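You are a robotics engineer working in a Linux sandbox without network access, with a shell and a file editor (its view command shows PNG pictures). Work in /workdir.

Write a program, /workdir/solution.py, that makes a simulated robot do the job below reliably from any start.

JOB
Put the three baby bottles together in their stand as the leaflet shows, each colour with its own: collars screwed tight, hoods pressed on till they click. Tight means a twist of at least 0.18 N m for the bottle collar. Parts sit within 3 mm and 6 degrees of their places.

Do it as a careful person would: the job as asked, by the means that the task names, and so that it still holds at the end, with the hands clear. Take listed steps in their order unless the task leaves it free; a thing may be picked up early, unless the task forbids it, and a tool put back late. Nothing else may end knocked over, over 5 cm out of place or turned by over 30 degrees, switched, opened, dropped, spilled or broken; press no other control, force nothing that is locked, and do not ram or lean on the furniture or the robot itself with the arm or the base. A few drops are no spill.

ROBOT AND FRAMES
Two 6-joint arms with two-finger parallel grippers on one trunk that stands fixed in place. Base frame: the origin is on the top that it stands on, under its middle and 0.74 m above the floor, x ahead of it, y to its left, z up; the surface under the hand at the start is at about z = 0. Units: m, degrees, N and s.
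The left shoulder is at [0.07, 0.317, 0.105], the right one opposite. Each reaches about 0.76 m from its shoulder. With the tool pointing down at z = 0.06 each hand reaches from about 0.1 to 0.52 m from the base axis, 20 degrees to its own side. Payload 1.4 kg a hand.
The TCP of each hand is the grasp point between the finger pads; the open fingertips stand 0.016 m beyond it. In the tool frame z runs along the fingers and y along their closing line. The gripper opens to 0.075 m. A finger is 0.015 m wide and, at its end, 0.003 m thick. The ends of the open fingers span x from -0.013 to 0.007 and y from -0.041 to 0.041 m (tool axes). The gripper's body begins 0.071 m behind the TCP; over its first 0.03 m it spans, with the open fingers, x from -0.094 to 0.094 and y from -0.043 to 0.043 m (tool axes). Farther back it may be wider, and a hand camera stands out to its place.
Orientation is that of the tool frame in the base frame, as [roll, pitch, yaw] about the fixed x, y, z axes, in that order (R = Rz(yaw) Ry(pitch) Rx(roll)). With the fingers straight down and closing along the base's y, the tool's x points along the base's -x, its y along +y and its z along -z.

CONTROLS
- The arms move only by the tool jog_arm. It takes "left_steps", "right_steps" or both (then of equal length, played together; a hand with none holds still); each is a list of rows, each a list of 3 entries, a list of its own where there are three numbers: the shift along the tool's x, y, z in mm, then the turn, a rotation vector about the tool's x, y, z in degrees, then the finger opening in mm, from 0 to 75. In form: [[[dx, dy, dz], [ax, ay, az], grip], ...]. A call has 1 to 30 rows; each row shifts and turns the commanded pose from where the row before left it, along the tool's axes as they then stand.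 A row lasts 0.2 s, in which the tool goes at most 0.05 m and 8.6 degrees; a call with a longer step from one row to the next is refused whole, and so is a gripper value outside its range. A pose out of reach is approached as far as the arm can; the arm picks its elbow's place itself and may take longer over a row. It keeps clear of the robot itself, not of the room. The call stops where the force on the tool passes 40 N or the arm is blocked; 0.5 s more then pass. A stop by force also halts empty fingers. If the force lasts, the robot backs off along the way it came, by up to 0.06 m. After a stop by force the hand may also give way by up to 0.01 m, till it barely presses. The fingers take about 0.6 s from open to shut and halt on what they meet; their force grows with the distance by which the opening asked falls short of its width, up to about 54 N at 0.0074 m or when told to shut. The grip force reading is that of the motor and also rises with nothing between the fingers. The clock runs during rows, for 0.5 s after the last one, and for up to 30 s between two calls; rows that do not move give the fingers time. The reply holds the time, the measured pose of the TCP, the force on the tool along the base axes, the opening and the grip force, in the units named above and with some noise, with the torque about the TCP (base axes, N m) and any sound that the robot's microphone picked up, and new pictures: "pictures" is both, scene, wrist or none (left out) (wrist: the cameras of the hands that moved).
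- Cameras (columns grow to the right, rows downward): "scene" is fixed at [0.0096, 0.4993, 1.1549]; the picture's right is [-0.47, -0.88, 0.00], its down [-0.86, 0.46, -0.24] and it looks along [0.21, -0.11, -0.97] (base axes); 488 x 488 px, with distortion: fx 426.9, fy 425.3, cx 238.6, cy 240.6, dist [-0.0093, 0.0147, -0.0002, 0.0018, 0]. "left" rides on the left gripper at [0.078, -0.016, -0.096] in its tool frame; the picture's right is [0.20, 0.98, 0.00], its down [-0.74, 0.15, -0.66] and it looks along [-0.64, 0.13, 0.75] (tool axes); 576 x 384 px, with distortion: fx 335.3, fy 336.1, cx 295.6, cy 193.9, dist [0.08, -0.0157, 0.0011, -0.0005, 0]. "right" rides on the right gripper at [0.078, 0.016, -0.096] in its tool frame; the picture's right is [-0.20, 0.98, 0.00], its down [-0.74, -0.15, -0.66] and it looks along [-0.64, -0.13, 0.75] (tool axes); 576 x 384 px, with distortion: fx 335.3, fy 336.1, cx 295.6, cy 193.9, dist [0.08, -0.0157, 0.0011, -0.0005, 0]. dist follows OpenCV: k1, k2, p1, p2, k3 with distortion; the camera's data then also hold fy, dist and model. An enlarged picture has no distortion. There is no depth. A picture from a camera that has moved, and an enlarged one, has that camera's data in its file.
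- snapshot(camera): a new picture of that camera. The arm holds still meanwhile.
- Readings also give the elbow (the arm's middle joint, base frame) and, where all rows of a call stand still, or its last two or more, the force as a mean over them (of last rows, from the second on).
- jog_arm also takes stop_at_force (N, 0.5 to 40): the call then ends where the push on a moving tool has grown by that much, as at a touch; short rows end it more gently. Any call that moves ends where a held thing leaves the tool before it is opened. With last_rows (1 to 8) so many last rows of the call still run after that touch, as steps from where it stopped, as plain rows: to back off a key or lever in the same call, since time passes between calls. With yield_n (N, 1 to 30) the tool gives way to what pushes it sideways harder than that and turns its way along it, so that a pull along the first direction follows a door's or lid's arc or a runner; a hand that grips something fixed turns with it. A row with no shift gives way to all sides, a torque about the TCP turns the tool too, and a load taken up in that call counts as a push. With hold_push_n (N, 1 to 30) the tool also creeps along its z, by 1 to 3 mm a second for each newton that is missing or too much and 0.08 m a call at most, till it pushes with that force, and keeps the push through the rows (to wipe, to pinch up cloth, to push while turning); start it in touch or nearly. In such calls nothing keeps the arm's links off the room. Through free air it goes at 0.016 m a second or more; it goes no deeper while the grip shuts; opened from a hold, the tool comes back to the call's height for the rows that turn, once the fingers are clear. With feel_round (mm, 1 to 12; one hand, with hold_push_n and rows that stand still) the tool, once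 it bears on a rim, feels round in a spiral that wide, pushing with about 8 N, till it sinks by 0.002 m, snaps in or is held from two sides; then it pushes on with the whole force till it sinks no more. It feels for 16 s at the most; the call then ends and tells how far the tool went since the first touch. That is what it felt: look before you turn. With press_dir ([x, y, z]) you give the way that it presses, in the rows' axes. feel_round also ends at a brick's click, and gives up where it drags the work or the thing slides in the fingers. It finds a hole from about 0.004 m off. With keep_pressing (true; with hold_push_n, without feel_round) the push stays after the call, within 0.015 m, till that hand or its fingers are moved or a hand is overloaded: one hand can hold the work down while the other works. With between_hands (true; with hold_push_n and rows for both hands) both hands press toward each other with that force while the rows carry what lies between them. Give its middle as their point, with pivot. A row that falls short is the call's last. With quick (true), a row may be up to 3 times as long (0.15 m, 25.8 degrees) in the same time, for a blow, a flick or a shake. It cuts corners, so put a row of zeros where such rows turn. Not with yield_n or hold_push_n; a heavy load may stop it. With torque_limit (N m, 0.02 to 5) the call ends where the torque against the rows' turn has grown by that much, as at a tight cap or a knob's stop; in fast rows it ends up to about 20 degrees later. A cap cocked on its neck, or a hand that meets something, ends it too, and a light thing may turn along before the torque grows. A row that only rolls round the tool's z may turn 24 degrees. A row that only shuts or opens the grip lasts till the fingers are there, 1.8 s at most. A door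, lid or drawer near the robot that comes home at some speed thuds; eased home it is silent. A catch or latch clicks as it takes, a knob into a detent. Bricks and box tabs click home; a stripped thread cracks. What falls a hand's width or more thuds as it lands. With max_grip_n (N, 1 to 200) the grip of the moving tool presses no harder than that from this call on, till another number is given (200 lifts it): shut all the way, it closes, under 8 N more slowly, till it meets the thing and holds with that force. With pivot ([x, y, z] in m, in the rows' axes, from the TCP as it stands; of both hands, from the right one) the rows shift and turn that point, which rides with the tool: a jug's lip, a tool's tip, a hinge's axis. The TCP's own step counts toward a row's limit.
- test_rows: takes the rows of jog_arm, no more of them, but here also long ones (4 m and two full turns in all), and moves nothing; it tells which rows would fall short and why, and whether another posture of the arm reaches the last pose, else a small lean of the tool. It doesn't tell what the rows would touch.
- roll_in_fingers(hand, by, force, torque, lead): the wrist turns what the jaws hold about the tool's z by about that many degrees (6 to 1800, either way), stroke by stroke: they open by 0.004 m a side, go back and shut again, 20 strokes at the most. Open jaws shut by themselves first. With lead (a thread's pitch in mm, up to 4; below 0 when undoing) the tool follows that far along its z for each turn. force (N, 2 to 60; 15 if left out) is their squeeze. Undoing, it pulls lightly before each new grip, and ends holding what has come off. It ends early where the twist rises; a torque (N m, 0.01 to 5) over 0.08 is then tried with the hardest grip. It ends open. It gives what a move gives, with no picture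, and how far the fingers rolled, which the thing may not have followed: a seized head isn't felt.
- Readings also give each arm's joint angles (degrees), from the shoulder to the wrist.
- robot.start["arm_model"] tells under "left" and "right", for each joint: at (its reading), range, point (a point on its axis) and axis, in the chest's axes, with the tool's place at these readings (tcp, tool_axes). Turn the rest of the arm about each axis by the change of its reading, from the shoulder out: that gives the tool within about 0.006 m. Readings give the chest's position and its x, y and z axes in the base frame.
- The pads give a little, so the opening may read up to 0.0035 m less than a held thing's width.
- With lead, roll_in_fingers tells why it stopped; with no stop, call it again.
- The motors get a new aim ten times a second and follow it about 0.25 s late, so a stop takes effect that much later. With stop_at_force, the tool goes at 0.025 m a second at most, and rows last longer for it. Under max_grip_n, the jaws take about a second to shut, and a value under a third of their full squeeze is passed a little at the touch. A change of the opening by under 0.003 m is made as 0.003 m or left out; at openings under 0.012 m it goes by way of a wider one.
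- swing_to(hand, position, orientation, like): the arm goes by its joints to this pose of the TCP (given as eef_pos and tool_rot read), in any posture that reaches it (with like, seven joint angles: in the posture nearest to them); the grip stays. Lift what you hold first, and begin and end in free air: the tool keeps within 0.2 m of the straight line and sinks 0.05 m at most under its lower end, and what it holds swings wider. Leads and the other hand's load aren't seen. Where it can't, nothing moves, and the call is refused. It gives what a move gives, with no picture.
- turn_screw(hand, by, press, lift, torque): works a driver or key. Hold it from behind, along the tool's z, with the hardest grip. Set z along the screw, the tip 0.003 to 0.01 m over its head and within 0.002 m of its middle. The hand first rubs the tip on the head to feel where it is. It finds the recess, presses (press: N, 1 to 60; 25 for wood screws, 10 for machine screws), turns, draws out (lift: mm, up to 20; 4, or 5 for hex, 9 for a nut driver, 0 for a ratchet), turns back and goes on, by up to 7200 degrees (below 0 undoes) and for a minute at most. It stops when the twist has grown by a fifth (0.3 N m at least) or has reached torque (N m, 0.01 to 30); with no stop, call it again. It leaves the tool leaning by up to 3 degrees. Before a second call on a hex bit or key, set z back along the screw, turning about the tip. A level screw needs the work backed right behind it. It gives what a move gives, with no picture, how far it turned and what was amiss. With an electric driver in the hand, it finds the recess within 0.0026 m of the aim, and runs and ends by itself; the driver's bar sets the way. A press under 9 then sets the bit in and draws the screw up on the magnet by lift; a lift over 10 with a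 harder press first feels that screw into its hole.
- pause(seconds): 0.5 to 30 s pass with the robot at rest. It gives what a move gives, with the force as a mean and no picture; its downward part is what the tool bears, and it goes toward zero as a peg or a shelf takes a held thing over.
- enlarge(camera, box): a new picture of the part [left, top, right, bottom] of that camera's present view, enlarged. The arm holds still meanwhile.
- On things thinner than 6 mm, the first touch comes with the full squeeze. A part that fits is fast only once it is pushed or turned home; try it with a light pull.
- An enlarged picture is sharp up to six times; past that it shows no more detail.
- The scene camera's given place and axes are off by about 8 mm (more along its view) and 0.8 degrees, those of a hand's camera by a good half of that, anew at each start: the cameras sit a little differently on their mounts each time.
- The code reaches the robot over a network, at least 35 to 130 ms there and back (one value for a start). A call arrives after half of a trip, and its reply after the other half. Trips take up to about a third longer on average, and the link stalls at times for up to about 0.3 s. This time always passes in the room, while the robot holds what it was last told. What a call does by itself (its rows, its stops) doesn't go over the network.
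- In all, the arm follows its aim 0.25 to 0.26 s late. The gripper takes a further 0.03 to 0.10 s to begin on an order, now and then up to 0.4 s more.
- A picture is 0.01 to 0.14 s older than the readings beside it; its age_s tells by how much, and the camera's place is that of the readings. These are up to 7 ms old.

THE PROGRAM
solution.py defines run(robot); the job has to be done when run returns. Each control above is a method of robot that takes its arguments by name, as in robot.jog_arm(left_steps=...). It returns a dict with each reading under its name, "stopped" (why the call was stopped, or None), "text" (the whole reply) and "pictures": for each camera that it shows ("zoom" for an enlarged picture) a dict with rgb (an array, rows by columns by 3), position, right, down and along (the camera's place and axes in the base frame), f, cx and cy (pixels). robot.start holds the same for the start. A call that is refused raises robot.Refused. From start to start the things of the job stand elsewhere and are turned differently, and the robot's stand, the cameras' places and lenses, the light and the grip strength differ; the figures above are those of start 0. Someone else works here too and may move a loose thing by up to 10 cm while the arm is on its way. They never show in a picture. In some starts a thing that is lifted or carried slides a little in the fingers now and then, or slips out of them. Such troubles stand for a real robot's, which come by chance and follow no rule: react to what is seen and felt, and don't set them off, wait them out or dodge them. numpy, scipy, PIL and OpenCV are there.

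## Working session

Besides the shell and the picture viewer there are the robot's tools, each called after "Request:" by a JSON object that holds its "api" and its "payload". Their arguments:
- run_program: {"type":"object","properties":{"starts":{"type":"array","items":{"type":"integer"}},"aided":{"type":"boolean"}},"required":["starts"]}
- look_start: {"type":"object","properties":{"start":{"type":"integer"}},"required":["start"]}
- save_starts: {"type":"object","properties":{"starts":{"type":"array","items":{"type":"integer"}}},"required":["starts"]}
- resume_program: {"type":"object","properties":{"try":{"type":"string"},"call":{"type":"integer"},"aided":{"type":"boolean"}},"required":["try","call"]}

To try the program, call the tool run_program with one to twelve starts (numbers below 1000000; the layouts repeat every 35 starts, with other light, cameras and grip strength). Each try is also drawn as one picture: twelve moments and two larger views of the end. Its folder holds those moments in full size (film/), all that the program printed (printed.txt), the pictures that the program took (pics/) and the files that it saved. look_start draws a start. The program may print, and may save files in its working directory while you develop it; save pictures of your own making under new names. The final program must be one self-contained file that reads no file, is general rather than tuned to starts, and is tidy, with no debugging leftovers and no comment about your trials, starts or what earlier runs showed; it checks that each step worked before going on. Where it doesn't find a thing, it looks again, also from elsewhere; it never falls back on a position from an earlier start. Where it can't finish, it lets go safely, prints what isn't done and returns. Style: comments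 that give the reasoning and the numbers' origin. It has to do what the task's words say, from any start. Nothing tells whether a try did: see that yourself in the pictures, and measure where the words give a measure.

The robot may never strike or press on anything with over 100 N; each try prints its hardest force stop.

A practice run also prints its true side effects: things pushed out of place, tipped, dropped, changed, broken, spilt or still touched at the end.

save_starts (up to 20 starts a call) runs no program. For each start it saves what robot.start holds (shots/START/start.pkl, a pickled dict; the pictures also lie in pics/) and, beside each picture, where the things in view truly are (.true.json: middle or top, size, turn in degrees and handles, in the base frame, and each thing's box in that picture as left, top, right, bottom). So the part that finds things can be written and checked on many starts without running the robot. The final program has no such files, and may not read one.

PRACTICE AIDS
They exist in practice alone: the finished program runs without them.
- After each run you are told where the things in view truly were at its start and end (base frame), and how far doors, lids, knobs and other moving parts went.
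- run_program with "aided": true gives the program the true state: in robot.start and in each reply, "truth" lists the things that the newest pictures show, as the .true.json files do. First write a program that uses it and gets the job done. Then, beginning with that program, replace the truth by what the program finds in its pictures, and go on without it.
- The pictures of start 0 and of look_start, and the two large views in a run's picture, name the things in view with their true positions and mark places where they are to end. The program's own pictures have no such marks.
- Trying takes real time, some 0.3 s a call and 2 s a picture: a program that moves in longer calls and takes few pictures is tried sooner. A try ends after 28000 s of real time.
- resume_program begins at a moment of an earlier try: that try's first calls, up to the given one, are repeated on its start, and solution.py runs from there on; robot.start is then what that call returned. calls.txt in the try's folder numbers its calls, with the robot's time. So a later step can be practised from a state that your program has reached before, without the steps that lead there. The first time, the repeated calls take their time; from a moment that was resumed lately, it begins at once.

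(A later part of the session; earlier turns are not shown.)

```bash
cd /workdir && cat src/00_head.py src/15_parts.py src/40_plan.py src/47_hold.py; ls dev dev/exp; ls shots | wc -l
```

```text
"""Assembles three baby bottles in their stand: bottle, vent, teat, collar (screwed tight), hood (clicked).

The arms' readings are degrees off and their joints are soft, while the fits leave 1 to 2 mm. So
everything is steered by the hand cameras: the parts' known outlines are fitted to the pictures'
edges, and one Kalman filter learns from each fit both where the part is and how the arm is off.
One arm works at a time, the other is folded away. Each step is checked by sight, by the grip's
width, by torque or by sound; after trouble the program looks again and takes the step anew.

Lengths are in m and angles in rad unless a comment or `rad(...)` says otherwise.
"""

from collections import Counter, namedtuple
from contextlib import suppress
from copy import copy

import cv2
import numpy as np
from scipy.linalg import block_diag
from scipy.ndimage import map_coordinates
from scipy.optimize import least_squares
from scipy.spatial import ConvexHull
from scipy.spatial.transform import Rotation

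rad, deg, norm = np.radians, np.degrees, np.linalg.norm
UP = np.array([0., 0., 1.])
SIDES = ("left", "right")
CHANCE = np.random.default_rng(0)


class Trouble(Exception):
    """A step did not come out as it should; the caller looks again and tries anew."""


# ------------------------------------------------------------------------------ geometry

def unit(v):
    return v / np.maximum(norm(v, axis=-1, keepdims=True), 1e-12)


def about(axis, angle):
    """Rotation matrices round coordinate axis 0, 1 or 2."""
    angle = np.asarray(angle, float)
    i, j = (axis + 1) % 3, (axis + 2) % 3
    R = np.zeros(angle.shape + (3, 3))
    R[..., axis, axis] = 1
    R[..., i, i] = R[..., j, j] = np.cos(angle)
    R[..., j, i] = np.sin(angle)
    R[..., i, j] = -R[..., j, i]
    return R


def turn(vector):
    return Rotation.from_rotvec(vector).as_matrix()


def turn_of(R):
    return Rotation.from_matrix(R).as_rotvec()


def apply(R, v):
    return (R @ np.asarray(v)[..., None])[..., 0]


def angle_between(a, b):
    return np.arccos(np.clip(np.sum(a * b, -1), -1, 1))


def swing(a, b):
    """The least rotation that takes direction a to direction b."""
    return turn(unit(np.cross(a, b) + [0, 1e-9, 0]) * angle_between(a, b)[..., None])


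def frame(axis):
    """The frame whose z is the axis and whose y is level."""
    return about(2, np.arctan2(axis[..., 1], axis[..., 0])) @ about(1, angle_between(axis, UP))


def ramp(x, low, high):
    return np.clip((x - low) / (high - low), 0, 1)


def camera_pose(picture):
    axes = np.array([picture["right"], picture["down"], picture["along"]]).T
    return np.array(picture["position"]), turn(turn_of(axes))


# ------------------------------------------------------------------------------ the parts
# Every part is a solid of revolution. OUTLINE: (radius, height) in mm up its opaque skin,
# measured on enlarged pictures. BULK: cylinders (radius, from, to) in mm that enclose it.
# A part's place is the middle of its foot, its axis points to its top.

OUTLINE = {
    "bottle": [(26, 54.7), (26, 82.6)],              # the rest of it is clear plastic
    "vent": [(0, 0), (3, 0), (4, 1), (4, 47.3), (15, 66.8), (15, 71), (18.4, 71), (18.4, 79.3),
             (8.6, 79.3), (8.6, 83), (0, 83)],
    "teat": [(0, 0), (18.5, 0), (18.5, 2.5), (13.8, 2.5), (13.8, 10.2), (12.9, 13), (6.4, 20.6),
             (5.2, 24), (6.2, 31.5), (5.6, 33.8), (3, 36.6), (0, 37)],
    "collar": [(20, 0), (25.4, 0), (26.1, 1.2), (26.1, 18.8), (25.5, 19.4), (22.3, 19.4), (22.5, 25.7),
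               (21.6, 26.7), (14.5, 26.7), (14.5, 24.7), (20, 24.7), (20, 0)],
    "hood": [(0, 45), (23, 45), (23, 0), (25.8, 0), (25.8, 40.7), (19.8, 46.6), (0, 46.6)],
    "ring": [(26.5, 0), (31, 0), (31, 23), (27.7, 23), (26.5, 21.4), (26.5, 0)]}
# A bottle's clear wall pales what lies behind it, so it counts as hiding that.
COVER = {**OUTLINE, "bottle": [(0, 0), (25.5, 0), (26, 85), (18.5, 98), (18.5, 110), (0, 110)]}
PRINTED = {"bottle": [(25.75, 15.4), (25.75, 27.8), (25.75, 40.2)]}       # the measuring lines
BULK = {"bottle": [(26, 0, 92), (19, 92, 110)], "vent": [(4.5, 0, 50), (11, 50, 61), (18.5, 61, 83)],
        "teat": [(18.5, 0, 2.5), (14, 0, 17), (6.5, 17, 37)], "collar": [(26.1, 0, 27)],
        "hood": [(26, 0, 47)], "ring": [(31, -8, 23)]}
MIDDLE = {"bottle": .0687, "vent": .062, "teat": .01, "collar": .013, "hood": .023, "ring": .012}    # of what shows
LYING = {"vent": 78, "teat": 113}                   # tilt of those that rest on their flange and their tip
COLOURS = ("green", "pink", "yellow")
KINDS = {"pink": ("ring", "bottle", "collar", "hood"), "green": ("ring", "bottle", "collar", "hood"),
         "yellow": ("ring", "bottle", "collar", "hood"), "blue": ("vent",), "beige": ("teat",)}
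PEG_TOP, PEG_RADIUS, PEG_PITCH = .044, .0085, .105  # the three drying pegs on one of the boards
BOARD = .008                                        # thickness of the boards and the stand's plate


class Thing:
    """A part in some frame: the base's, a camera's, or the tool's if an arm is its holder."""

    def __init__(self, kind, colour, place, axis, dent=0 * UP):
        self.kind, self.colour, self.place, self.axis = kind, colour, place, axis
        self.dent = dent                            # a grip flattens rubber along this, by its length squared
        self.holder, self.seated = None, False
        self.credit = 0                             # grows with each sighting, drops with each miss
        self.best = 0                               # its best score in any picture
        self.sense = 0                              # evidence that it is this way round
        self.rested = False                         # whether the filter knows that it touches the table

    def __str__(self):
        return f"{self.colour} {self.kind}"

    def at(self, height):
        return self.place + height * self.axis

    def middle(self):
        return self.at(MIDDLE[self.kind])

    def axes(self):
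        return (np.eye(3) - np.outer(self.dent, self.dent)) @ frame(self.axis)

    def state(self):
        return np.r_[self.place, self.axis]

    def nudge(self, change):
        self.place, self.axis = self.place + change[:3], unit(self.axis + change[3:])

    def carried(self, p, R):
        """The same part, seen from outside a frame that stands at p, R."""
        return Thing(self.kind, self.colour, p + R @ self.place, R @ self.axis, R @ self.dent)

    def within(self, p, R):
        return self.carried(-R.T @ p, R.T)

    def reversed(self):
        return Thing(self.kind, self.colour, self.at(2 * MIDDLE[self.kind]), -self.axis)

    def lowest(self):
        """Radius and height of the rim that comes nearest the table, and that rim's lowest z."""
        r, h = np.array(COVER[self.kind]).T / 1000
        z = self.place[2] + h * self.axis[2] - r * np.hypot(*self.axis[:2])
        return r[z.argmin()], h[z.argmin()], z.min()

    def highest(self):
        return -Thing(self.kind, self.colour, -self.place, -self.axis).lowest()[2]

    def spread(self, shift, tilt):
        """Covariance of the state for these likely shifts (m) and tilts (rad) about the middle."""
        lever = np.vstack([-MIDDLE[self.kind] * np.eye(3), np.eye(3)])
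        covariance = lever @ (tilt ** 2 * (np.eye(3) - np.outer(self.axis, self.axis)) + 1e-8 * np.eye(3)) @ lever.T
        covariance[:3, :3] += np.diag(np.square(shift) * np.ones(3))
        return covariance


# ------------------------------------------------------------------------------ keeping clear
# The hand is a heap of balls in tool axes, the things in the room are cylinders.

LINK = .045                                         # half the thickness of the arm's links
PARKED = {"left": rad([75, -25, 105, 80, 0, 0]), "right": rad([-75, -25, 105, 80, 0, 0])}     # folded, facing out


def link_balls(foot, q):
    """Both sides of the shoulder, points along the upper arm and the forearm, the wrist, and the motor
    that stands 9 cm out from it."""
    points, axes, _ = chain(foot, q)
    along = np.array([.25, .5, .75, 1])[:, None]
    balls = [points[..., 1:2, :] + [[-.02], [.02]] * axes[..., 1:2, :]]
    balls += [points[..., i, None, :] * (1 - along) + points[..., i + 1, None, :] * along for i in (1, 2)]
    return np.concatenate(balls + [points[..., 4:5, :] - [[0], [.06]] * axes[..., 4:5, :]], -2)


def guarded(gap):
    """What a gap to the robot itself is worth: its own guard now and then stops a move up to 3 cm short."""
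    return gap - .012 * ramp(gap, .006, .03)


class Room:
    """What an arm has to keep clear of: things, pegs (x, y), rods of the robot (end, end, radius), the
    leaflet (x of its foot, least and most y), the wall on the right (its y) and all below the floor."""

    def __init__(self, things, pegs=(), rods=(), leaflet=(np.inf, 0, 0), wall=-np.inf, floor=0):
        rows = [(*t.at((low + high) / 2000), *t.axis, r / 1000, (high - low) / 2000)
                for t in things for r, low, high in BULK[t.kind]]
        rows += [(*peg, PEG_TOP / 2, *UP, PEG_RADIUS + .002, PEG_TOP / 2) for peg in pegs]
        rows += [(*(a + b) / 2, *unit(b - a), r, norm(b - a) / 2) for a, b, r in rods]
        self.of_robot = np.arange(len(rows)) >= len(rows) - len(rods)
        self.solids, self.leaflet, self.wall, self.floor = np.array(rows), leaflet, wall, floor

    def gap(self, points, radii, most=.035):
        """The least free space (up to `most`) round each set of balls in a stack; not the floor's."""
        x_foot, y_low, y_high = self.leaflet
        x, y, z = np.moveaxis(points, -1, 0)
        # The leaflet leans back by 30 degrees and is 0.27 m high; the back wall is 0.17 m behind its foot.
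        gaps = np.maximum(np.maximum((x_foot - x) * .87 + z * .5, z - .28), np.maximum(y_low - y, y - y_high))
        gaps = np.minimum(gaps, np.minimum(x_foot + .15 - x, y - self.wall))
        gaps = np.minimum(gaps - radii, most).reshape(-1)
        flat, radii = points.reshape(-1, 3), np.broadcast_to(radii, x.shape).reshape(-1)
        reach = np.hypot(self.solids[:, 6], self.solids[:, 7]) + most + .012
        near = ((self.solids[:, :3] > flat.min(0) - LINK - reach[:, None])
                & (self.solids[:, :3] < flat.max(0) + LINK + reach[:, None])).all(1)
        solids, reach = self.solids[near], reach[near]
        apart = (flat * flat).sum(1)[:, None] - 2 * flat @ solids[:, :3].T + (solids[:, :3] ** 2).sum(1)
        i, j = np.nonzero(apart < (reach + radii[:, None]) ** 2)
        v, solid = flat[i] - solids[j, :3], solids[j]
        h = (v * solid[:, 3:6]).sum(1)
        out, over = np.sqrt(np.maximum(apart[i, j] - h * h, 0)) - solid[:, 6], abs(h) - solid[:, 7]
        d = np.minimum(np.maximum(out, over), 0) + np.hypot(np.maximum(out, 0), np.maximum(over, 0)) - radii[i]
        np.minimum.at(gaps, i, np.where(self.of_robot[near][j], guarded(d), d))
        return gaps.reshape(x.shape).min(-1)

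    def gap_at(self, foot, q, balls):
        """Free space round arm and hand in each of these postures, also to the floor and the arm itself."""
        if len(q) > 200:
            return np.r_[self.gap_at(foot, q[:200], balls), self.gap_at(foot, q[200:], balls)]
        p, R = forward(foot, q)
        hand, links = p[:, None] + balls[:, :3] @ R.swapaxes(1, 2), link_balls(foot, q)
        own = np.min([norm(hand - links[:, k, None], axis=-1) for k in range(5)], 0) - .05 - balls[:, 3]
        links = links[:, 4:]
        # The fingertips have to come down to the table; `ease` sees to it that they stay above.
        low = hand[..., 2] + .02 * (norm(balls[:, :3], axis=1) < .06)
        height = np.minimum((low - balls[:, 3]).min(1), links[..., 2].min(1) - LINK) - self.floor
        around = self.gap(np.concatenate([hand, links], 1), np.r_[balls[:, 3], [LINK] * links.shape[1]])
        return np.min([guarded(own).min(1), height, around], 0)


def steps_between(q0, q1, shift, angle):
    """Postures on the joints' straight way, no farther apart than a shift and a turn of the tool."""
    fine = np.linspace(0, 1, 25)
    p, R = forward(0, q0 + fine[:, None] * (q1 - q0))
    cost = np.maximum(norm(np.diff(p, axis=0), axis=1) / shift,
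                      norm(turn_of(R[:-1].swapaxes(1, 2) @ R[1:]), axis=1) / angle)
    cost = np.r_[0, np.cumsum(np.maximum(cost, abs(q1 - q0).max() / 24 / (1.5 * angle)) + 1e-9)]
    t = np.interp(np.linspace(0, cost[-1], int(cost[-1]) + 2), cost, fine)
    return q0 + t[1:, None] * (q1 - q0)


def route(arm, q1, room, margin=.025):
    """Corners of a way with `margin` of free space; near its ends, with what the ends have."""
    q0, foot, balls = arm.posture(), arm.foot(), arm.balls()
    ends = room.gap_at(foot, np.array([q0, q1]), balls)
    tips = forward(foot, np.array([q0, q1]))[0]

    def clear(a, b):
        q = steps_between(a, b, .015, .1)
        away = norm(forward(foot, q)[0][:, None] - tips, axis=-1)
        needed = np.minimum((ends - .002 + .2 * away).min(1), margin)
        return all((room.gap_at(foot, q[i::3], balls) >= needed[i::3]).all() for i in range(min(3, len(q))))

    if clear(q0, q1):
        return [q1]
    # Corners are drawn round the straight way, with the arm more or less folded and raised.
    along, folded, stray = CHANCE.uniform(size=(3, 1000, 1))
    corners = q0 + np.clip(1.4 * along - .2, 0, 1) * (q1 - q0)
    corners += folded ** 2 * (PARKED[arm.side] - corners) * [0, 1, 1, .5, 0, 0]
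    corners += stray * CHANCE.normal([0, -.2, -.15, -.1, 0, 0], [.25, .35, .35, .4, .25, .25], corners.shape)
    corners = corners[arm.leeway(corners) > .05]
    corners = corners[room.gap_at(foot, corners, balls) > margin]
    detours = norm(corners - q0, axis=1) + norm(corners - q1, axis=1)
    trees = [[q0]], [[q1]]                          # the free ways found so far from either end
    for q in corners[np.argsort(detours + CHANCE.exponential(.3, len(corners)))][:200]:
        ways = []
        for tree in trees:
            near = sorted(tree[1:], key=lambda way: norm(way[-1] - q) + .3 * len(way))[:2]
            ways.append(next((way + [q] for way in tree[:1] + near if clear(way[-1], q)), []))
            tree += [ways[-1]] * bool(ways[-1])
        if all(ways):
            return ways[0][1:] + ways[1][-2::-1]
    if margin > .02:
        return route(arm, q1, room, .012)
    raise Trouble(f"no free way for the {arm.side} arm")


# ------------------------------------------------------------------------------ ways to hold a part
# A grip is the part's pose in tool axes. The jaws close across its axis, which passes between the
# pads at `height` and is leant against the tool by some angle: at 0 the tool comes straight from
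# above, at positive leans its camera hangs low beside the part and sees it from the side.

Handling = namedtuple("Handling", "heights lowest force leans best seat clear entry drop")
# heights: where it may be gripped (m), best first. Gripped below `lowest`, it can't be put in its seat.
# force: of the grip (N), gentle on rubber and thin plastic.
# leans, best: the leans (degrees) at which the part is put in its seat, and the one preferred.
# seat: its foot's height over the ring's or bottle's. Over that seat: the height at which it clears
# what stands there, at which it enters its close fit, and at which it is let go (below 0: pushed).
# The fingertips stand up to 9 mm below a vent's flange, so it is let go before they meet the
# bottle's mouth, and its cone guides it in.
HANDLING = {"bottle": Handling((.068, .045, .016), .038, 20, (10, 60), 18, .001, .036, .022, -.002),
            "vent": Handling((.075, .036, .012), .06, 15, (-70, 70), 35, .0405, .078, .014, .01),
            "teat": Handling((.031,), 0, 12, (10, 50), 25, .1195, .018, .004, 0),
            "collar": Handling((.0135, .005), 0, 30, (10, 45), 25, .1045, .059, .0175, -.002),
            "hood": Handling((.028, .038, .007), .018, 20, (10, 50), 25, .118, .046, .007, -.003)}
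PADS = np.array([-.002, 0, .007])                   # the middle of the fingers' flat ends
TIPS = np.array([.005, 0, .016])                    # their leading edge
SPARE, SNUG = .017, .009                            # the jaws open this much wider than the part; in a nook, this
LIFT = .05                                          # parts are neared and lifted over this height
AZIMUTHS = rad(np.arange(0, 360, 10))
FEASIBLE = .15                                      # see `ease`: 1.5 degrees of joint, 2 mm of space


def grip_on(part, lean, height=None, pads=PADS):
    axis = about(1, rad(lean)) @ -UP
    return Thing(part.kind, part.colour, pads - (height or HANDLING[part.kind].heights[0]) * axis, axis)


def lean_of(grip):
    return deg(np.arctan2(-grip.axis[0], -grip.axis[2]))


def height_of(grip):
    return (PADS - grip.place) @ grip.axis


def width_of(grip):
    bulk = BULK[grip.kind]
    return 2 * next((r for r, _, top in bulk if 1000 * height_of(grip) < top), bulk[-1][0]) / 1000


def fits_hand(grip):
    """Whether the part keeps clear of the palm, and of the fingers where it is wider than at the pads."""
    balls = hand_balls("left", width_of(grip))
    return Room([grip]).gap(balls[:, :3], balls[:, 3]) > -.0015


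def lowest_finger(R, opening):
    """How far the fingers reach below the TCP."""
    balls = FINGER_BALLS + [0, opening / 2, 0, 0]
    return (balls[:, 3] + abs(R[..., 2, 1:2]) * balls[:, 1] - R[..., 2, ::2] @ balls[:, :3:2].T).max(-1)


def tool_for(grip, place, axis, R):
    """The tool's pose, turned as little from R as may be, that has the gripped part at this pose."""
    R = swing(R @ grip.axis, axis) @ R
    return place - R @ grip.place, R


def upward(R):
    """The nearest way to straight up that leaves a part midway between open jaws."""
    return unit(UP - R[..., 1] * R[..., 2:, 1])


def ease(arm, room, grip, places, axes, rise, opening=None):
    """How easily the hand has this grip on a part at these poses, and `rise` above them, for each
    turn round the part's axis: 1 with 10 degrees of each joint and 15 mm of space to spare, 0 with
    none. Returns that and the tool's axes."""
    R = frame(axes)[:, None] @ about(2, AZIMUTHS) @ swing(grip.axis, UP)
    p = places[:, None] - R @ grip.place
    postures = [inverse(arm.foot(), p + lift * upward(R), R) for lift in (0, rise)]
    score = np.minimum(*map(arm.leeway, postures)) / rad(10)
    score = np.minimum(score, (.6 - abs(R[..., 2, 1])) / .15)       # jaws within 35 degrees of level
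    opening = width_of(grip) + SPARE if opening is None else opening
    shut = hand_balls(arm.side, width_of(grip))[:2 * len(FINGER_BALLS)]      # nothing else may come between
    # Where the fingers would reach below the part they can grip it up to 5 mm higher.
    bottoms = np.array([[Thing(grip.kind, None, *pose).lowest()[2]] for pose in zip(places, axes)])
    score = np.minimum(score, (p[..., 2] - lowest_finger(R, opening) - bottoms + .006) / .006)
    hand = hand_balls(arm.side, opening)
    for q, balls in zip(postures, (np.r_[hand, shut], hand)):
        possible = score > FEASIBLE
        if possible.any():
            gaps = room.gap_at(arm.foot(), q[possible], balls)
            score[possible] = np.minimum(score[possible], gaps / .015)
    for q in arm.shunned:
        halved = np.minimum(score, (np.minimum(score, 1) + FEASIBLE) / 2)
        score = np.where(norm(postures[1] - q, axis=-1) < .4, halved, score)
    score = np.where(arm.bars(np.array(postures)).any(0), 0, score)
    # Among easy ones, the roomier is taken, with level jaws, a straight wrist and an elbow not quite folded.
    elbow, wrist = np.nan_to_num(postures[0][..., 2]), np.nan_to_num(postures[0][..., 4])
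    folded = ramp(elbow, rad(130), rad(150))
    liking = .05 * np.minimum(score, 2) - .3 * abs(R[..., 2, 1]) - .1 * abs(wrist) - .2 * folded
    return np.clip(score, 0, 1) * (1 + liking), R


def lookouts(arm):
    """Postures, drawn at random, in which the camera looks down past raised fingers."""
    q = CHANCE.uniform(rad([-110, -35, 50, 25, -55, -110]), rad([110, 55, 135, 82, 55, 110]), (60000, 6))
    p, R = forward(arm.foot(), q)
    eye, looking = p + R @ arm.mount[0], R @ arm.mount[1][:, 2]
    return q[(looking[:, 2] < -.45) & (p[:, 2] > .16) & (eye[:, 2] > .19) & (eye[:, 2] < .38)][:2500]
dev:
S.py
__pycache__
aims.py
audit.py
base.py
cache.py
cl.py
disc.py
ed.py
ends.py
err.py
exp
fing.py
foll.py
hello.py
hits.py
hits2.py
kin0.py
lk.py
mk.py
mont.py
moved.py
msgs.py
ov.py
peek.py
phantom.py
plan.py
plan2.py
plan3.py
plan4.py
pp.sh
prof.py
reach.py
rel.py
rel.sh
replay.py
seated.py
sees.py
seq.py
stiff.py
stops.py
sv.py
t.py
t2.py
t_patch.py
t_tint.py
t_wide.py
t_yellow.py
t_yellow2.py
tb.py
tb.sh
tb_make.py
tb_show.py
teat_make.py
teat_show.py
teat_test.py
teats.py
tr.sh
truths.py
tx.py
vis0.py
wrap.py
xp.py

dev/exp:
askew.py
bybase.py
deny.py
doubt.py
drop.py
escape.py
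guard.py
noise.py
plate.py
poke.py
shove.py
squash.py
stand.py
stop.py
35
```

View /workdir/runs/064_start2113/pics/000_scene.png

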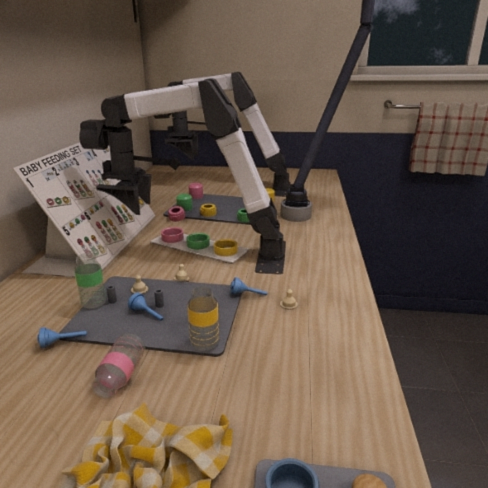

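```bash
cd /workdir && cat dev/replay.py dev/sv.py dev/mk.py dev/ed.py; cat src/20_sight.py
```

```text
"replay a run's log through its own (or the current) source"
import os,sys,types; os.environ['OMP_NUM_THREADS']=os.environ['OPENBLAS_NUM_THREADS']='1'
sys.path.insert(0,'/workdir/dev')
import wrap,pickle,traceback
from base import load,getpic
class Done(BaseException): pass
class Replay:
    class Refused(Exception): pass
    def __init__(s,run,stop=10**9): s.L=load(run); s.start=s.dec(s.L[0][3]); s.n=0; s.last=dict(s.start); s.stop=stop
    def dec(s,d): d=dict(d); d['pictures']={c:getpic(d,c) for c in d['pictures']}; return d
    def __getattr__(s,name):
        def f(**k):
            s.n+=1
            if s.n>=len(s.L) or s.n>s.stop: raise Done
            if s.L[s.n][1]!=name: print('diverged at',s.n); raise Done
            r=s.dec(s.L[s.n][3]); s.last.update(r); return r
        return f
def replay(run,stop=10**9,src=None,out='/tmp/replay'):
    S=types.ModuleType('S'); f=src or run+'/S.py'; exec(compile(open(f).read(),f,'exec'),S.__dict__)
    r=Replay(run,stop); os.makedirs(out,exist_ok=True); G=wrap.instrument(S,r,open(out+'/trace.txt','w'),open(out+'/looks.pkl','wb'))
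    try: S.run(r)
    except Done: pass
    return S,G['job']
if __name__=='__main__': replay(sys.argv[1])
"offline survey harness"
import sys,os,glob,time,pickle; sys.path.insert(0,'/workdir/dev')
os.environ['OMP_NUM_THREADS']=os.environ['OPENBLAS_NUM_THREADS']='1'
import S
from S import *
from base import load,getpic
from mont import mont
cv2.setNumThreads(1)
np.set_printoptions(precision=3,suppress=True,linewidth=200)
HALF=dict(bottle=.055,vent=.0415,teat=.0185,collar=.0135,hood=.0235,ring=.0115)
class Fake:
    def __init__(s,start): s.start=start
    def jog_arm(s,**k): return s.next
    def snapshot(s,camera): return {'pictures':{camera:s.pic}}
def views_of(run):
    L=load(run); rob=Fake(L[0][3]); arms={k:Arm(rob,k) for k in SIDES}; V={k:[] for k in SIDES}; P={k:[] for k in SIDES}; T={}
    for n,name,k,d in L:
        for t in d.get('truth',[]): T[(t['name'],tuple(t['centre']))]=t
        if name=='jog_arm':
            s='left' if 'left_steps' in k else 'right'; a=arms[s]; b=a.motors; a.read(d); a.slack=np.clip(a.slack-(a.motors-b)/rad(.2)*(abs(a.motors-b)>rad(1)),-1,1)
        if name=='snapshot' and k['camera']!='scene':
            a=arms[k['camera']]; rob.pic=getpic(d); p=a.snapshot(); V[a.side].append(View(a,p)); V[a.side][-1].n=n; P[a.side].append(p)
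    for k in SIDES: arms[k].wood=wood_tint(V[k])
    return arms,V,truths(T.values())
def truths(T):
    out=[]
    for t in T:
        k=t['name'].split()[-1]; c=np.array(t['centre'])
        if k=='stand': out+=[('ring',c+.09*j*about(2,rad(t['yaw']))[:,0]+[0,0,.0035],0) for j in(-1,0,1)]
        elif k in HALF: out.append((k,c-[0,0,.0005*(k in('hood','collar','teat'))],t['tilt']))
    return out
def match(T,t):
    c=t.at(HALF[t.kind]); o=[x for x in T if x[0]==t.kind]
    x=min(o,key=lambda x:norm(x[1]-c)); return c-x[1],deg(np.arccos(t.axis[2]))-x[2]
def draw(view,items,z=2):
    im=cv2.resize(view.rgb[...,::-1],None,fx=z,fy=z,interpolation=cv2.INTER_CUBIC)
    for s,col,*oth in items:
        e=edges_of(view,s.thing,oth[0] if oth else [])
        for u,k in zip(e.pixels,e.sorts): cv2.circle(im,tuple(np.round((u+.5)*z-.5).astype(int).tolist()),1 if z>1 and k==0 else 0,col,-1)
        u=view.pixel(s.thing.middle())*z; cv2.putText(im,f'{s.thing.kind[0]}{s.score:.2f}/{s.share:.1f}',(int(u[0])-30,int(u[1])-25*z),0,.5,col,1)
    return im
ALL=[(c,k) for c in KINDS for k in KINDS[c]]
import glob,sys,re
s=''.join(open(f).read() for f in sorted(glob.glob('/workdir/src/*.py')))
open('/workdir/dev/S.py','w').write(s)
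if sys.argv[1:2]==['dev']:
    for x in sys.argv[2:]: s+='\n'+open(f'/workdir/dev/exp/{x}.py').read()
    open('/workdir/solution.py','w').write("import os\nos.environ['OMP_NUM_THREADS']=os.environ['OPENBLAS_NUM_THREADS']='1'\nSOURCE=r'''"+s+"'''\n"+'''import sys,types; sys.path.insert(0,'/workdir/dev')
import wrap
def run(robot):
    open('S.py','w').write(SOURCE); S=types.ModuleType('S'); exec(compile(SOURCE,'S.py','exec'),S.__dict__); wrap.run(S,robot)
''')
if sys.argv[1:]==['final']: open('/workdir/solution.py','w').write(s)
def sub(f,a,b,n=1):
    f='/workdir/src/'+[x for x in __import__('os').listdir('/workdir/src') if x.startswith(str(f))][0]
    s=open(f).read(); assert a in s,(f,a); assert n==0 or s.count(a)==1,(f,a,s.count(a)); open(f,'w').write(s.replace(a,b))
def between(f,a,b,new):
    f='/workdir/src/'+[x for x in __import__('os').listdir('/workdir/src') if x.startswith(str(f))][0]
    s=open(f).read(); i=s.index(a); j=s.index(b,i) if b else len(s); open(f,'w').write(s[:i]+new+s[j:])


# ------------------------------------------------------------------------------ pictures
# Colours are told by their tint, log(R/G) and log(B/G), taken against that of the wooden top, so
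# that neither the light nor a camera's cast matters. Of the tint's two parts, `cold` runs from
# pink to green and `deep` from blue over grey and wood to yellow.

GRIPPER_ROW = 335                                   # from this row on the hand sees its own body


def tint(rgb):
    light = np.log(rgb + 4)
    return light[..., [0, 2]] - light[..., 1:2]


def blur(image, width):
    return cv2.GaussianBlur(image.astype(np.float32), (0, 0), width)


def sample(image, at):
    at = at.astype(np.float32)
    return cv2.remap(image, at[..., 0], at[..., 1], cv2.INTER_LINEAR, borderMode=cv2.BORDER_REPLICATE)


def wood_tint(views):
    """The commonest of the brownish tints."""
    pixels = np.concatenate([blur(view.rgb, 1.5)[::3, ::3].reshape(-1, 3) for view in views])
    counts, reds, blues = np.histogram2d(*tint(pixels[pixels[:, 1] > 50]).T, 120, [[0, .6], [-.8, -.2]])
    i, j = np.unravel_index(blur(counts, 4).argmax(), counts.shape)
    return np.float32([reds[i] + .0025, blues[j] + .0025])


def undistorted(picture):
    """The picture as a plain pinhole camera would take it, and which of its pixels are real."""
    lens = np.array([[picture["f"], 0, picture["cx"]], [0, picture["fy"], picture["cy"]], [0, 0, 1]])
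    plain = lens.copy()
    plain[1, 1] = picture["f"]
    maps = cv2.initUndistortRectifyMap(lens, np.array(picture["dist"], float), None, plain,
                                       picture["rgb"].shape[1::-1], cv2.CV_32FC1)
    real = cv2.remap(np.ones(maps[0].shape, np.uint8), *maps, cv2.INTER_NEAREST)
    real[GRIPPER_ROW:] = 0
    return (cv2.remap(picture["rgb"], *maps, cv2.INTER_CUBIC, borderMode=cv2.BORDER_REPLICATE),
            cv2.erode(real, np.ones((7, 7)), borderValue=0))


class View:
    """A hand camera's picture, with the arm's readings at that moment."""

    def __init__(self, arm, picture):
        self.arm, self.motors, self.slack, self.opening = arm, arm.motors, arm.slack.copy(), arm.opening
        self.f, self.centre = picture["f"], np.array([picture["cx"], picture["cy"]])
        self.rgb, self.real = undistorted(picture)

    def developed(self):
        """A copy that also tells how much each pixel looks like each of the parts' colours."""
        view = copy(self)
        view.develop()
        return view

    def develop(self):
        self.image = blur(self.rgb, .7)
        red, blue = np.moveaxis(tint(self.image) - self.arm.wood, -1, 0)
        self.cold, self.deep = cold, deep = -.87 * red - .48 * blue, .48 * red - .87 * blue
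        self.fingers = self.finger_mask()
        lit = ramp(self.image.max(2), 18, 35)
        # A teat is only 0.02 to 0.05 colder than the wood and the boards, so their level is taken locally.
        smooth, level = blur(cold, 1.8), np.zeros((96, 144), np.float32)
        small, usable = smooth[::4, ::4], ((self.image[..., 1] > 50) & ~self.fingers)[::4, ::4]
        for band in (.03, .02, .012, .012):
            plain = usable & (small - level < band) & (level - small < .02 + band / 3)
            level = blur(small * plain, 8) / (blur(plain, 8) + 1e-3)
        above = smooth - cv2.resize(level, cold.shape[::-1])
        # A sheen takes most of the depth out of yellow plastic, but leaves it 0.25 colder than the wood.
        sheen = ramp(self.image.max(2), 150, 220) * ramp(cold, .1, .22) * ramp(-cold, -.5, -.35)
        self.likeness = {name: (lit * like).astype(np.float32) for name, like in {
            "green": ramp(cold - .6 * np.maximum(deep, 0), .1, .45) * ramp(deep, -.6, -.45),
            "pink": ramp(-cold, .08, .32),
            "yellow": ramp(deep + .25 * sheen, .2, .6) * ramp(cold, .03, .15),
            "blue": ramp(-deep, .38, .58) * ramp(cold, 0, .05) * ramp(-cold, -.45, -.3),
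            "beige": ramp(above, .005, .024) * ramp(-above, -.14, -.09) * ramp(deep, -.24, -.14)
            * ramp(-deep, -.4, -.28)}.items()}

    def finger_mask(self):
        place, axes = self.arm.camera()
        mask = np.zeros_like(self.real)
        for flip in ([1, 1, 1], [1, -1, 1]):
            for piece in FINGER_PIECES:
                corners = self.pixel(((piece.points + [0, self.opening / 2, 0]) * flip - place) @ axes)
                cv2.fillConvexPoly(mask, cv2.convexHull(corners.round().astype(np.int32)), 1)
        return cv2.dilate(mask, np.ones((7, 7))) >= self.real

    def pose(self, faults=None):
        """The camera's true place and axes, for one set of faults or a stack of them."""
        arm = self.arm
        faults = arm.faults if faults is None else faults
        p, R = forward(arm.foot(faults), self.motors + joint_error(self.motors, self.slack, faults))
        place, axes = arm.camera(faults)
        return p + apply(R, place), R @ axes

    def pixel(self, points):
        return points[..., :2] / np.maximum(points[..., 2:], .01) * self.f + self.centre

    def ray(self, pixels):
        return np.concatenate([(pixels - self.centre) / self.f, np.ones(pixels.shape[:-1] + (1,))], -1)

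    def covers(self, pixels):
        return sample(self.real, pixels[None])[0] > 0

    def hidden(self, points):
        place, axes = self.arm.camera()
        return behind_fingers(place, points @ axes.T + place, self.opening)


# ------------------------------------------------------------------------------ fitting a part to a picture
# Here things are given in the camera's frame. A part's edges are of three sorts: its RIM against
# the background, a CREASE between two of its faces, and a printed LINE.

RIM, CREASE, LINE = range(3)
GOOD = .5                                           # share of edges that must match; true fits get 0.7 to 1
Edges = namedtuple("Edges", "points pixels normals lengths sorts share")
Sighting = namedtuple("Sighting", "thing covariance score share")


def cast(thing, rays, outlines=OUTLINE):
    """Depth at which each ray meets the part's skin from outside (inf if not), and which piece of it."""
    inward = np.linalg.inv(thing.axes())
    (ox, oy, oz), (dx, dy, dz) = -inward @ thing.place, inward @ rays.T
    outline = np.array(outlines[thing.kind])[..., None] / 1000
    (r0, h0), (r1, h1) = outline[:-1].swapaxes(0, 1), outline[1:].swapaxes(0, 1)
    h1 = np.where(h0 == h1, h0 + 1e-5, h1)          # a flat face is a very blunt cone
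    slope = (r1 - r0) / (h1 - h0)
    apex = r0 + slope * (oz - h0)
    a, b = dx * dx + dy * dy - (slope * dz) ** 2, ox * dx + oy * dy - apex * slope * dz
    with np.errstate(all="ignore"):
        t = (-b - np.sign(h1 - h0) * np.sqrt(b * b - a * (ox * ox + oy * oy - apex * apex))) / a
        h = oz + t * dz
        t = np.where(((h - h0) * (h - h1) <= 0) & (t > 0), t, np.inf)
    return t.min(0), t.argmin(0)


def edges_of(view, thing, others):
    """Points on the edges that the part shows, past the fingers and the other things."""
    axes = thing.axes()
    eye, outline = np.linalg.solve(axes, -thing.place), np.array(OUTLINE[thing.kind]) / 1000
    printed = np.array(PRINTED.get(thing.kind, [])).reshape(-1, 2) / 1000
    points, strokes = [], []                        # each point stands for a short stroke of its edge
    for r, h in [*np.unique(outline[outline[:, 0] > 0], axis=0), *printed]:
        count = int(r / .0005) + 6
        x, y = np.cos(np.arange(count) * 2 * np.pi / count), np.sin(np.arange(count) * 2 * np.pi / count)
        if thing.kind == "bottle":                  # its far side is too pale through the plastic
            x, y = np.array([x, y])[:, x * eye[0] + y * eye[1] > r]
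        points.append(np.c_[r * x, r * y, h + 0 * x])
        strokes.append(np.c_[-y, x, 0 * x] * 2 * np.pi * r / count)
    sorts = np.repeat([RIM] * (len(points) - len(printed)) + [LINE] * len(printed), [len(p) for p in points])
    for (r0, h0), (r1, h1) in zip(outline, outline[1:]):
        grazing = (r0 + (r1 - r0) / (h1 - h0 + 1e-9) * (eye[2] - h0)) / (np.hypot(*eye[:2]) + 1e-9)
        count = int(np.hypot(r1 - r0, h1 - h0) / .0025) + 1
        for side in (1, -1) if abs(grazing) < 1 else ():
            out = about(2, np.arctan2(eye[1], eye[0]) + side * np.arccos(grazing))[:, 0]
            stroke = ((r1 - r0) * out + (h1 - h0) * UP) / count
            points.append(r0 * out + h0 * UP + (np.arange(count)[:, None] + .5) * stroke)
            strokes.append(np.tile(stroke, (count, 1)))
    points, strokes = thing.place + np.concatenate(points) @ axes.T, np.concatenate(strokes) @ axes.T
    sorts = np.r_[sorts, np.full(len(points) - len(sorts), RIM)]
    if not len(points):
        return Edges(*[np.zeros(0)] * 5, 0)
    pixels = view.pixel(points)
    along = view.pixel(points + strokes / 2) - view.pixel(points - strokes / 2)
    lengths, normals, depth = norm(along, axis=1), unit(along[:, ::-1] * [1, -1]), points[:, 2]

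    # A ray just on either side of each point tells what sort of edge it lies on, if any.
    aside = normals * np.maximum(.3, .00012 * view.f / depth)[:, None]
    reach, piece = (x.reshape(2, -1) for x in cast(thing, view.ray(np.r_[pixels - aside, pixels + aside])))
    hit, faces = np.isfinite(reach), unit(np.diff(outline, axis=0))
    normals[hit[1] & ~hit[0]] *= -1
    front = reach.min(0) > depth - .004
    rim = (hit[0] != hit[1]) & front & (sorts == RIM)
    crease = hit.all(0) & front & (reach.min(0) < depth + .004) & (sorts == RIM)
    crease &= ((faces[piece[0]] * faces[piece[1]]).sum(1) < .8) | (reach.max(0) > depth + .01)
    sorts[crease] = CREASE
    whole = lengths[rim].sum() + 1e-9
    if thing.kind == "bottle":                      # end on, hardly anything of it shows
        whole /= max(ramp(np.hypot(*unit(eye - MIDDLE["bottle"] * UP)[:2]), .2, .5), .01)
    keep = (rim | crease | (sorts == LINE) & ~hit.any(0)) & view.covers(pixels) & (depth > .02)
    keep[keep] = ~view.hidden(points[keep])
    for other in others:
        if keep.any() and angle_between(unit(other.middle()), unit(thing.middle())) < (
                .075 / norm(other.middle()) + .065 / norm(thing.middle())):
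            at = np.nonzero(keep)[0]
            beyond = cast(other, view.ray(pixels[at] + 3 * normals[at]))[0]
            keep[at] = cast(other, view.ray(pixels[at] - 2 * normals[at]), COVER)[0] > depth[at] - .002
            if other.colour == thing.colour:
                sorts[at[np.isfinite(beyond) & (sorts[at] == RIM)]] = CREASE
    share = lengths[rim & keep].sum() / whole
    return Edges(points[keep], pixels[keep], normals[keep], lengths[keep], sorts[keep], share)


def edge_evidence(view, edges, colour, span, faint):
    """Along each edge point's normal: where the picture has edges, and how well they suit."""
    steps = np.arange(-span - 3, span + 3.1, .5)
    across, sorts = edges.normals[:, None, ::-1] * [1, -1], edges.sorts[:, None]
    at = edges.pixels[:, None] + steps[:, None] * edges.normals[:, None]

    def profile(image):
        return (sample(image, at - 1.5 * across) + sample(image, at) + sample(image, at + 1.5 * across)) / 3

    rgb, like = profile(view.image), profile(view.likeness[colour])
    change = norm(rgb[:, 7:-5] - rgb[:, 5:-7], axis=2)
    contrast = change / (rgb[:, 6:-6].mean(2) + 25)
    inside, outside = like[:, 1:-11], like[:, 11:-1]
    # A teat's edge against wood has a third of the contrast of the coloured parts' edges.
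    sharp = np.minimum(contrast / (.06 if colour == "beige" else .18), 1) * .8 + .2 * np.minimum(2 * contrast, 1)
    suits = np.where(sorts == RIM, np.maximum(inside - outside, np.maximum(.1 * inside, .45 * faint)) * sharp,
                     .6 * np.maximum(np.minimum(inside, outside), .6 * faint) * np.minimum(contrast / .2, 1))
    if (sorts == LINE).any():
        ink = profile({"yellow": .6 * view.deep + .4 * view.cold, "green": view.cold, "pink": -view.cold}[colour])
        ridge = ink[:, 6:-6] - np.maximum(ink[:, 1:-11], ink[:, 11:-1])
        suits = np.where(sorts == LINE, .8 * ramp(ridge, .01, .08), suits)
        change = np.where(sorts == LINE, ink[:, 6:-6], change)
    before, here, after = change[:, :-2], change[:, 1:-1], change[:, 2:]
    between = .25 * np.clip((before - after) / np.minimum(before - 2 * here + after, -1e-9), -1, 1)
    return steps[7:-7] + between, suits[:, 1:-1] * ((here >= after) & (here > before))


def edge_rates(view, edges, thing):
    """How far each edge point moves along its normal per change of the thing's state."""
    points, normals = edges.points, edges.normals
    pull = np.c_[normals, -(normals * points[:, :2]).sum(1) / points[:, 2]] * view.f / points[:, 2:]
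    return np.c_[pull, np.cross(np.cross(points - thing.place, pull), thing.axis)]


def best_shift(view, edges, colour, reach, faint):
    """The shift in the picture that puts the most of the part's colour just inside its rim."""
    rim = np.nonzero(edges.sorts == RIM)[0][::2]
    step = max(1.5, reach / 12)
    grid = np.stack(np.meshgrid(*2 * [np.arange(-12, 13) * step]), -1).reshape(-1, 1, 2)
    grid = grid[norm(grid[:, 0], axis=1) <= reach]

    def sides(image, wide):
        return [sample(image, edges.pixels[rim] + grid + way * wide * edges.normals[rim]) for way in (-1, 1)]

    gain = sum(np.subtract(*sides(view.likeness[colour], wide)) for wide in (1 + step / 2, 2 + 1.5 * step))
    if faint:
        inside, outside = sides(view.image, .5 + step / 2)
        gain += 2 * ramp(norm(inside - outside, axis=2) / (inside.mean(2) + 25), .03, .15)
    return grid[np.argmax(gain @ edges.lengths[rim] * (1 - .3 * (norm(grid[:, 0], axis=1) / reach) ** 2)), 0]


def fit(view, guess, covariance, others=(), faint=False):
    """Draw a guess with this covariance onto the picture's edges. None if too little of it shows.
    For a part whose tint is `faint`, any edge counts for something."""
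    thing = guess.carried(np.zeros(3), np.eye(3))
    scale = view.f / max(thing.middle()[2], .03)
    belief = np.linalg.inv(4 * covariance + guess.spread(.003, rad(4)))
    for stage, span in enumerate((0, 7, 5, 3.5, 2.5)):
        edges = edges_of(view, thing, others)
        if (edges.sorts == RIM).sum() < 8:
            return None
        rates = edge_rates(view, edges, thing)
        if stage == 0:
            doubt = np.sqrt(np.einsum("ij,jk,ik->i", rates, covariance, rates)[edges.sorts == RIM].mean())
            thing.place += np.r_[best_shift(view, edges, thing.colour, np.clip(3 * doubt, 4, 50), faint) / scale, 0]
            continue
        span *= max(1, scale / 1800)
        offsets, suits = edge_evidence(view, edges, thing.colour, round(span), faint)
        change = np.zeros(6)
        # Each point is drawn to the edges near it, and "near" narrows from round to round.
        for near in span * np.array([.6, .4, .3, .22]):
            off = offsets - (rates @ change)[:, None]
            pulls = suits * np.exp(-.5 * (off / near) ** 2)
            total = pulls.sum(1) + .15
            weights = np.minimum(edges.lengths, 4) / 12 / total / near ** 2      # one independent value in 12 px
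            information = rates.T @ (rates * (weights * pulls.sum(1))[:, None]) + belief
            change = np.linalg.solve(information, rates.T @ (weights * (pulls * offsets).sum(1))
                                     + belief @ (guess.state() - thing.state()))
        thing.nudge(change)
    matched = (np.minimum(2 * suits, 1) * (abs(off) < 1 + .0003 * scale)).max(1)
    counts = edges.lengths * np.array([1, .15, .3])[edges.sorts]
    # The outlines and the lens are good to about 0.2 mm across the view and 0.6 % along it;
    # the width of squeezed rubber tells little of its distance.
    floor = thing.spread(.0002 + .25 / scale, rad(.8))
    floor[:3, :3] += np.outer(thing.middle(), thing.middle()) * (.006 + .03 * thing.dent.any()) ** 2
    floor[3:, 3:] += np.outer(thing.axis, thing.axis)
    return Sighting(thing, np.linalg.inv(information) + floor, matched @ counts / counts.sum(), edges.share)


def silhouette(view, thing, step=2):
    """A grid of pixels round the part, and which of them it covers."""
    middle = thing.middle()
    reach = {"vent": .068, "teat": .033}.get(thing.kind, .042) * view.f * norm(middle) / middle[2] ** 2
    ticks = np.arange(-reach, reach, max(step, reach / 22))
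    grid = view.pixel(middle) + np.stack(np.meshgrid(ticks, ticks), -1)
    return grid, np.isfinite(cast(thing, view.ray(grid.reshape(-1, 2)))[0]).reshape(grid.shape[:2])


def tilted(tilt, count):
    """Axes at this tilt (degrees), spread evenly all round."""
    return list(about(2, 2 * np.pi * np.arange(count) / count) @ about(1, rad(tilt)) @ UP)


def resting_axes(kind, dropped):
    """The ways in which a part may lie about: upright, with one side up on a board's edge, on its
    side, or on its head."""
    axes = [UP] + tilted(18, 6 * (kind in ("teat", "collar", "hood")))
    if kind in ("bottle", "vent") or dropped and kind != "ring":
        axes += tilted(LYING.get(kind, 90), 16)
    return axes + [-UP] * (dropped and kind in ("vent", "collar", "hood"))


def any_axes(kind):
    """Axes some 25 degrees apart, for a part that has caught on something in its fall."""
    tilts = np.arange(0, 91 if kind == "bottle" else 181, 22.5)     # a bottle's band is the same both ways
    return [axis for tilt in tilts for axis in tilted(tilt, max(round(16 * np.sin(rad(tilt))), 1))]


def apparent_size(view, thing):
    grid, covered = silhouette(view, thing)
    return covered.sum() * (grid[0, 1, 0] - grid[0, 0, 0]) ** 2


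def overlap(view, thing, patch, centre=None):
    """Common share of a patch and a part's silhouette; given the patch's centre, the part is
    first moved onto it."""
    grid, covered = silhouette(view, thing)
    size, area = covered.sum() * (grid[0, 1, 0] - grid[0, 0, 0]) ** 2, patch.sum()
    if not .22 * size < area < 2.5 * size:
        return 0
    if centre is not None:
        shift = centre - grid[covered].mean(0)
        grid, thing.place = grid + shift, thing.place + np.r_[shift * thing.middle()[2] / view.f, 0]
    common = sample(patch, grid)[covered].mean() * size
    return common / (size + area - common)


def evenness(view, thing):
    """Over a teat the tint varies by under 0.02; over print and patterned cloth, by 0.03 and more."""
    grid, covered = silhouette(view, thing)
    covered &= sample(np.uint8(view.fingers), grid) == 0
    return ramp(-sample(view.cold, grid)[covered].std(), -.05, -.02) if covered.any() else 0


def identify(view, patch, centre, colour, known, dropped):
    """The sighting that best accounts for a coloured patch, if any does."""
    (p, R), merit, best = view.pose(), 0, None
    ray = R @ view.ray(centre)
    spot = p - ray * p[2] / min(ray[2], -1e-3)
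    faint = colour == "beige"                       # on wood, only a teat's lit side has a tint of its own
    # Parts lie on the table. If none fits well there, a dropped one may have caught on something.
    cases = [(kind, False) for kind in KINDS[colour] if norm(spot - p) < .6 and -.1 < spot[0] < .8]
    cases += [(kind, True) for kind, _ in cases if (colour, kind) in dropped]
    for kind, caught in cases:
        if caught and merit > .8:
            break
        guesses = []
        for axis in any_axes(kind) if caught else resting_axes(kind, (colour, kind) in dropped):
            thing = Thing(kind, colour, np.zeros(3), axis)
            thing.place[2] = BOARD / 2 - thing.lowest()[2]
            way = ray * (thing.middle()[2] - p[2]) / ray[2]
            thing.place += p + way - thing.middle()
            if caught:                              # as near as the patch's size says, up to a stack's height
                nearer = 1 - np.sqrt(apparent_size(view, thing.within(p, R)) / patch.sum())
                thing.place -= way * np.clip(nearer, 0, min(.14 / abs(way[2]), .7))
            thing = thing.within(p, R)
            guesses.append((overlap(view, thing, patch, centre) + .1 * (axis[2] > .99 and not caught), thing))
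        for common, thing in sorted(guesses, key=lambda guess: -guess[0])[:4 + 2 * caught]:
            spread = thing.spread(np.array([.003, .003, .012]), rad(8))
            sighting = common > (.25 if faint else .35) and fit(view, thing, spread, known, faint)
            if sighting and sighting.share > .6:
                common = overlap(view, sighting.thing, patch)
                common = common ** .3 * evenness(view, sighting.thing) if faint else common ** .5
                if sighting.score * common - .1 * caught > merit:
                    merit, best = sighting.score * common - .1 * caught, sighting
    return best if merit > GOOD else None


def discover(view, known, wanted, dropped):
    """Sightings of parts in the coloured patches that the known things do not account for."""
    found = []
    for colour in sorted({colour for colour, _ in wanted}):
        # A teat's patch is ragged, and streaks in the wood are as pale as it, though narrow.
        smooth, narrow, levels = (2.5, 7, (.55, .28)) if colour == "beige" else (1, 2, (.5,))
        like = blur(view.likeness[colour], smooth) * ~view.fingers
        for level in levels:
            for thing in known + [sighting.thing for sighting in found]:
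                if thing.colour == colour:
                    grid, covered = silhouette(view, thing)
                    for x, y in grid[covered]:
                        cv2.circle(like, (round(x), round(y)), int(grid[0, 1, 0] - grid[0, 0, 0]) + 3, 0, -1)
            patches = cv2.morphologyEx(np.uint8(like > level), cv2.MORPH_OPEN, np.ones((narrow, narrow)))
            _, labels, boxes, centres = cv2.connectedComponentsWithStats(patches)
            sightings = [identify(view, np.float32(labels == i), centres[i], colour, known, dropped)
                         for i in np.nonzero(boxes[:, cv2.CC_STAT_AREA] > 150)[0] if i]
            found += [sighting for sighting in sightings if sighting and (colour, sighting.thing.kind) in wanted]
    return found


def mount_misfit(views):
    """The fingers are the one dark thing that stays put in all of an arm's pictures. Returns a
    function of the faults: how far (px) their modelled outline lies from that dark patch's."""
    view = views[0]
    grey = np.percentile([v.rgb.mean(2) for v in views], 70, axis=0).astype(np.float32)
    low, high = cv2.erode(grey, np.ones((7, 7))), cv2.dilate(grey, np.ones((7, 7)))
    dark = np.uint8(np.where(high > 1.7 * low, 2 * grey < low + high, grey < .55 * np.median(grey[:100])))
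    dark = cv2.morphologyEx(dark, cv2.MORPH_CLOSE, np.ones((5, 5)))
    outside = blur(cv2.distanceTransform(1 - dark, cv2.DIST_L2, 0) - cv2.distanceTransform(dark, cv2.DIST_L2, 0), 1)
    z = np.r_[16, 16, np.arange(14, -40, -4)]
    x0, x1, y0, y1 = (np.interp(-z, -FINGER[:, 0], FINGER[:, i]) for i in (1, 2, 3, 4))
    ridges = np.r_[np.c_[x0, y0, z], np.c_[x1, y1, z]] / 1000 + [0, view.opening / 2, 0]
    ridges = np.r_[ridges, ridges * [1, -1, 1]]

    def misfit(faults):
        place, axes = view.arm.camera(faults)
        pixels = view.pixel((ridges - place) @ axes)
        distances = map_coordinates(outside, pixels.T[::-1], order=1, mode="nearest")
        return distances * ramp(GRIPPER_ROW - pixels[:, 1], 0, 20)

    return misfit
```

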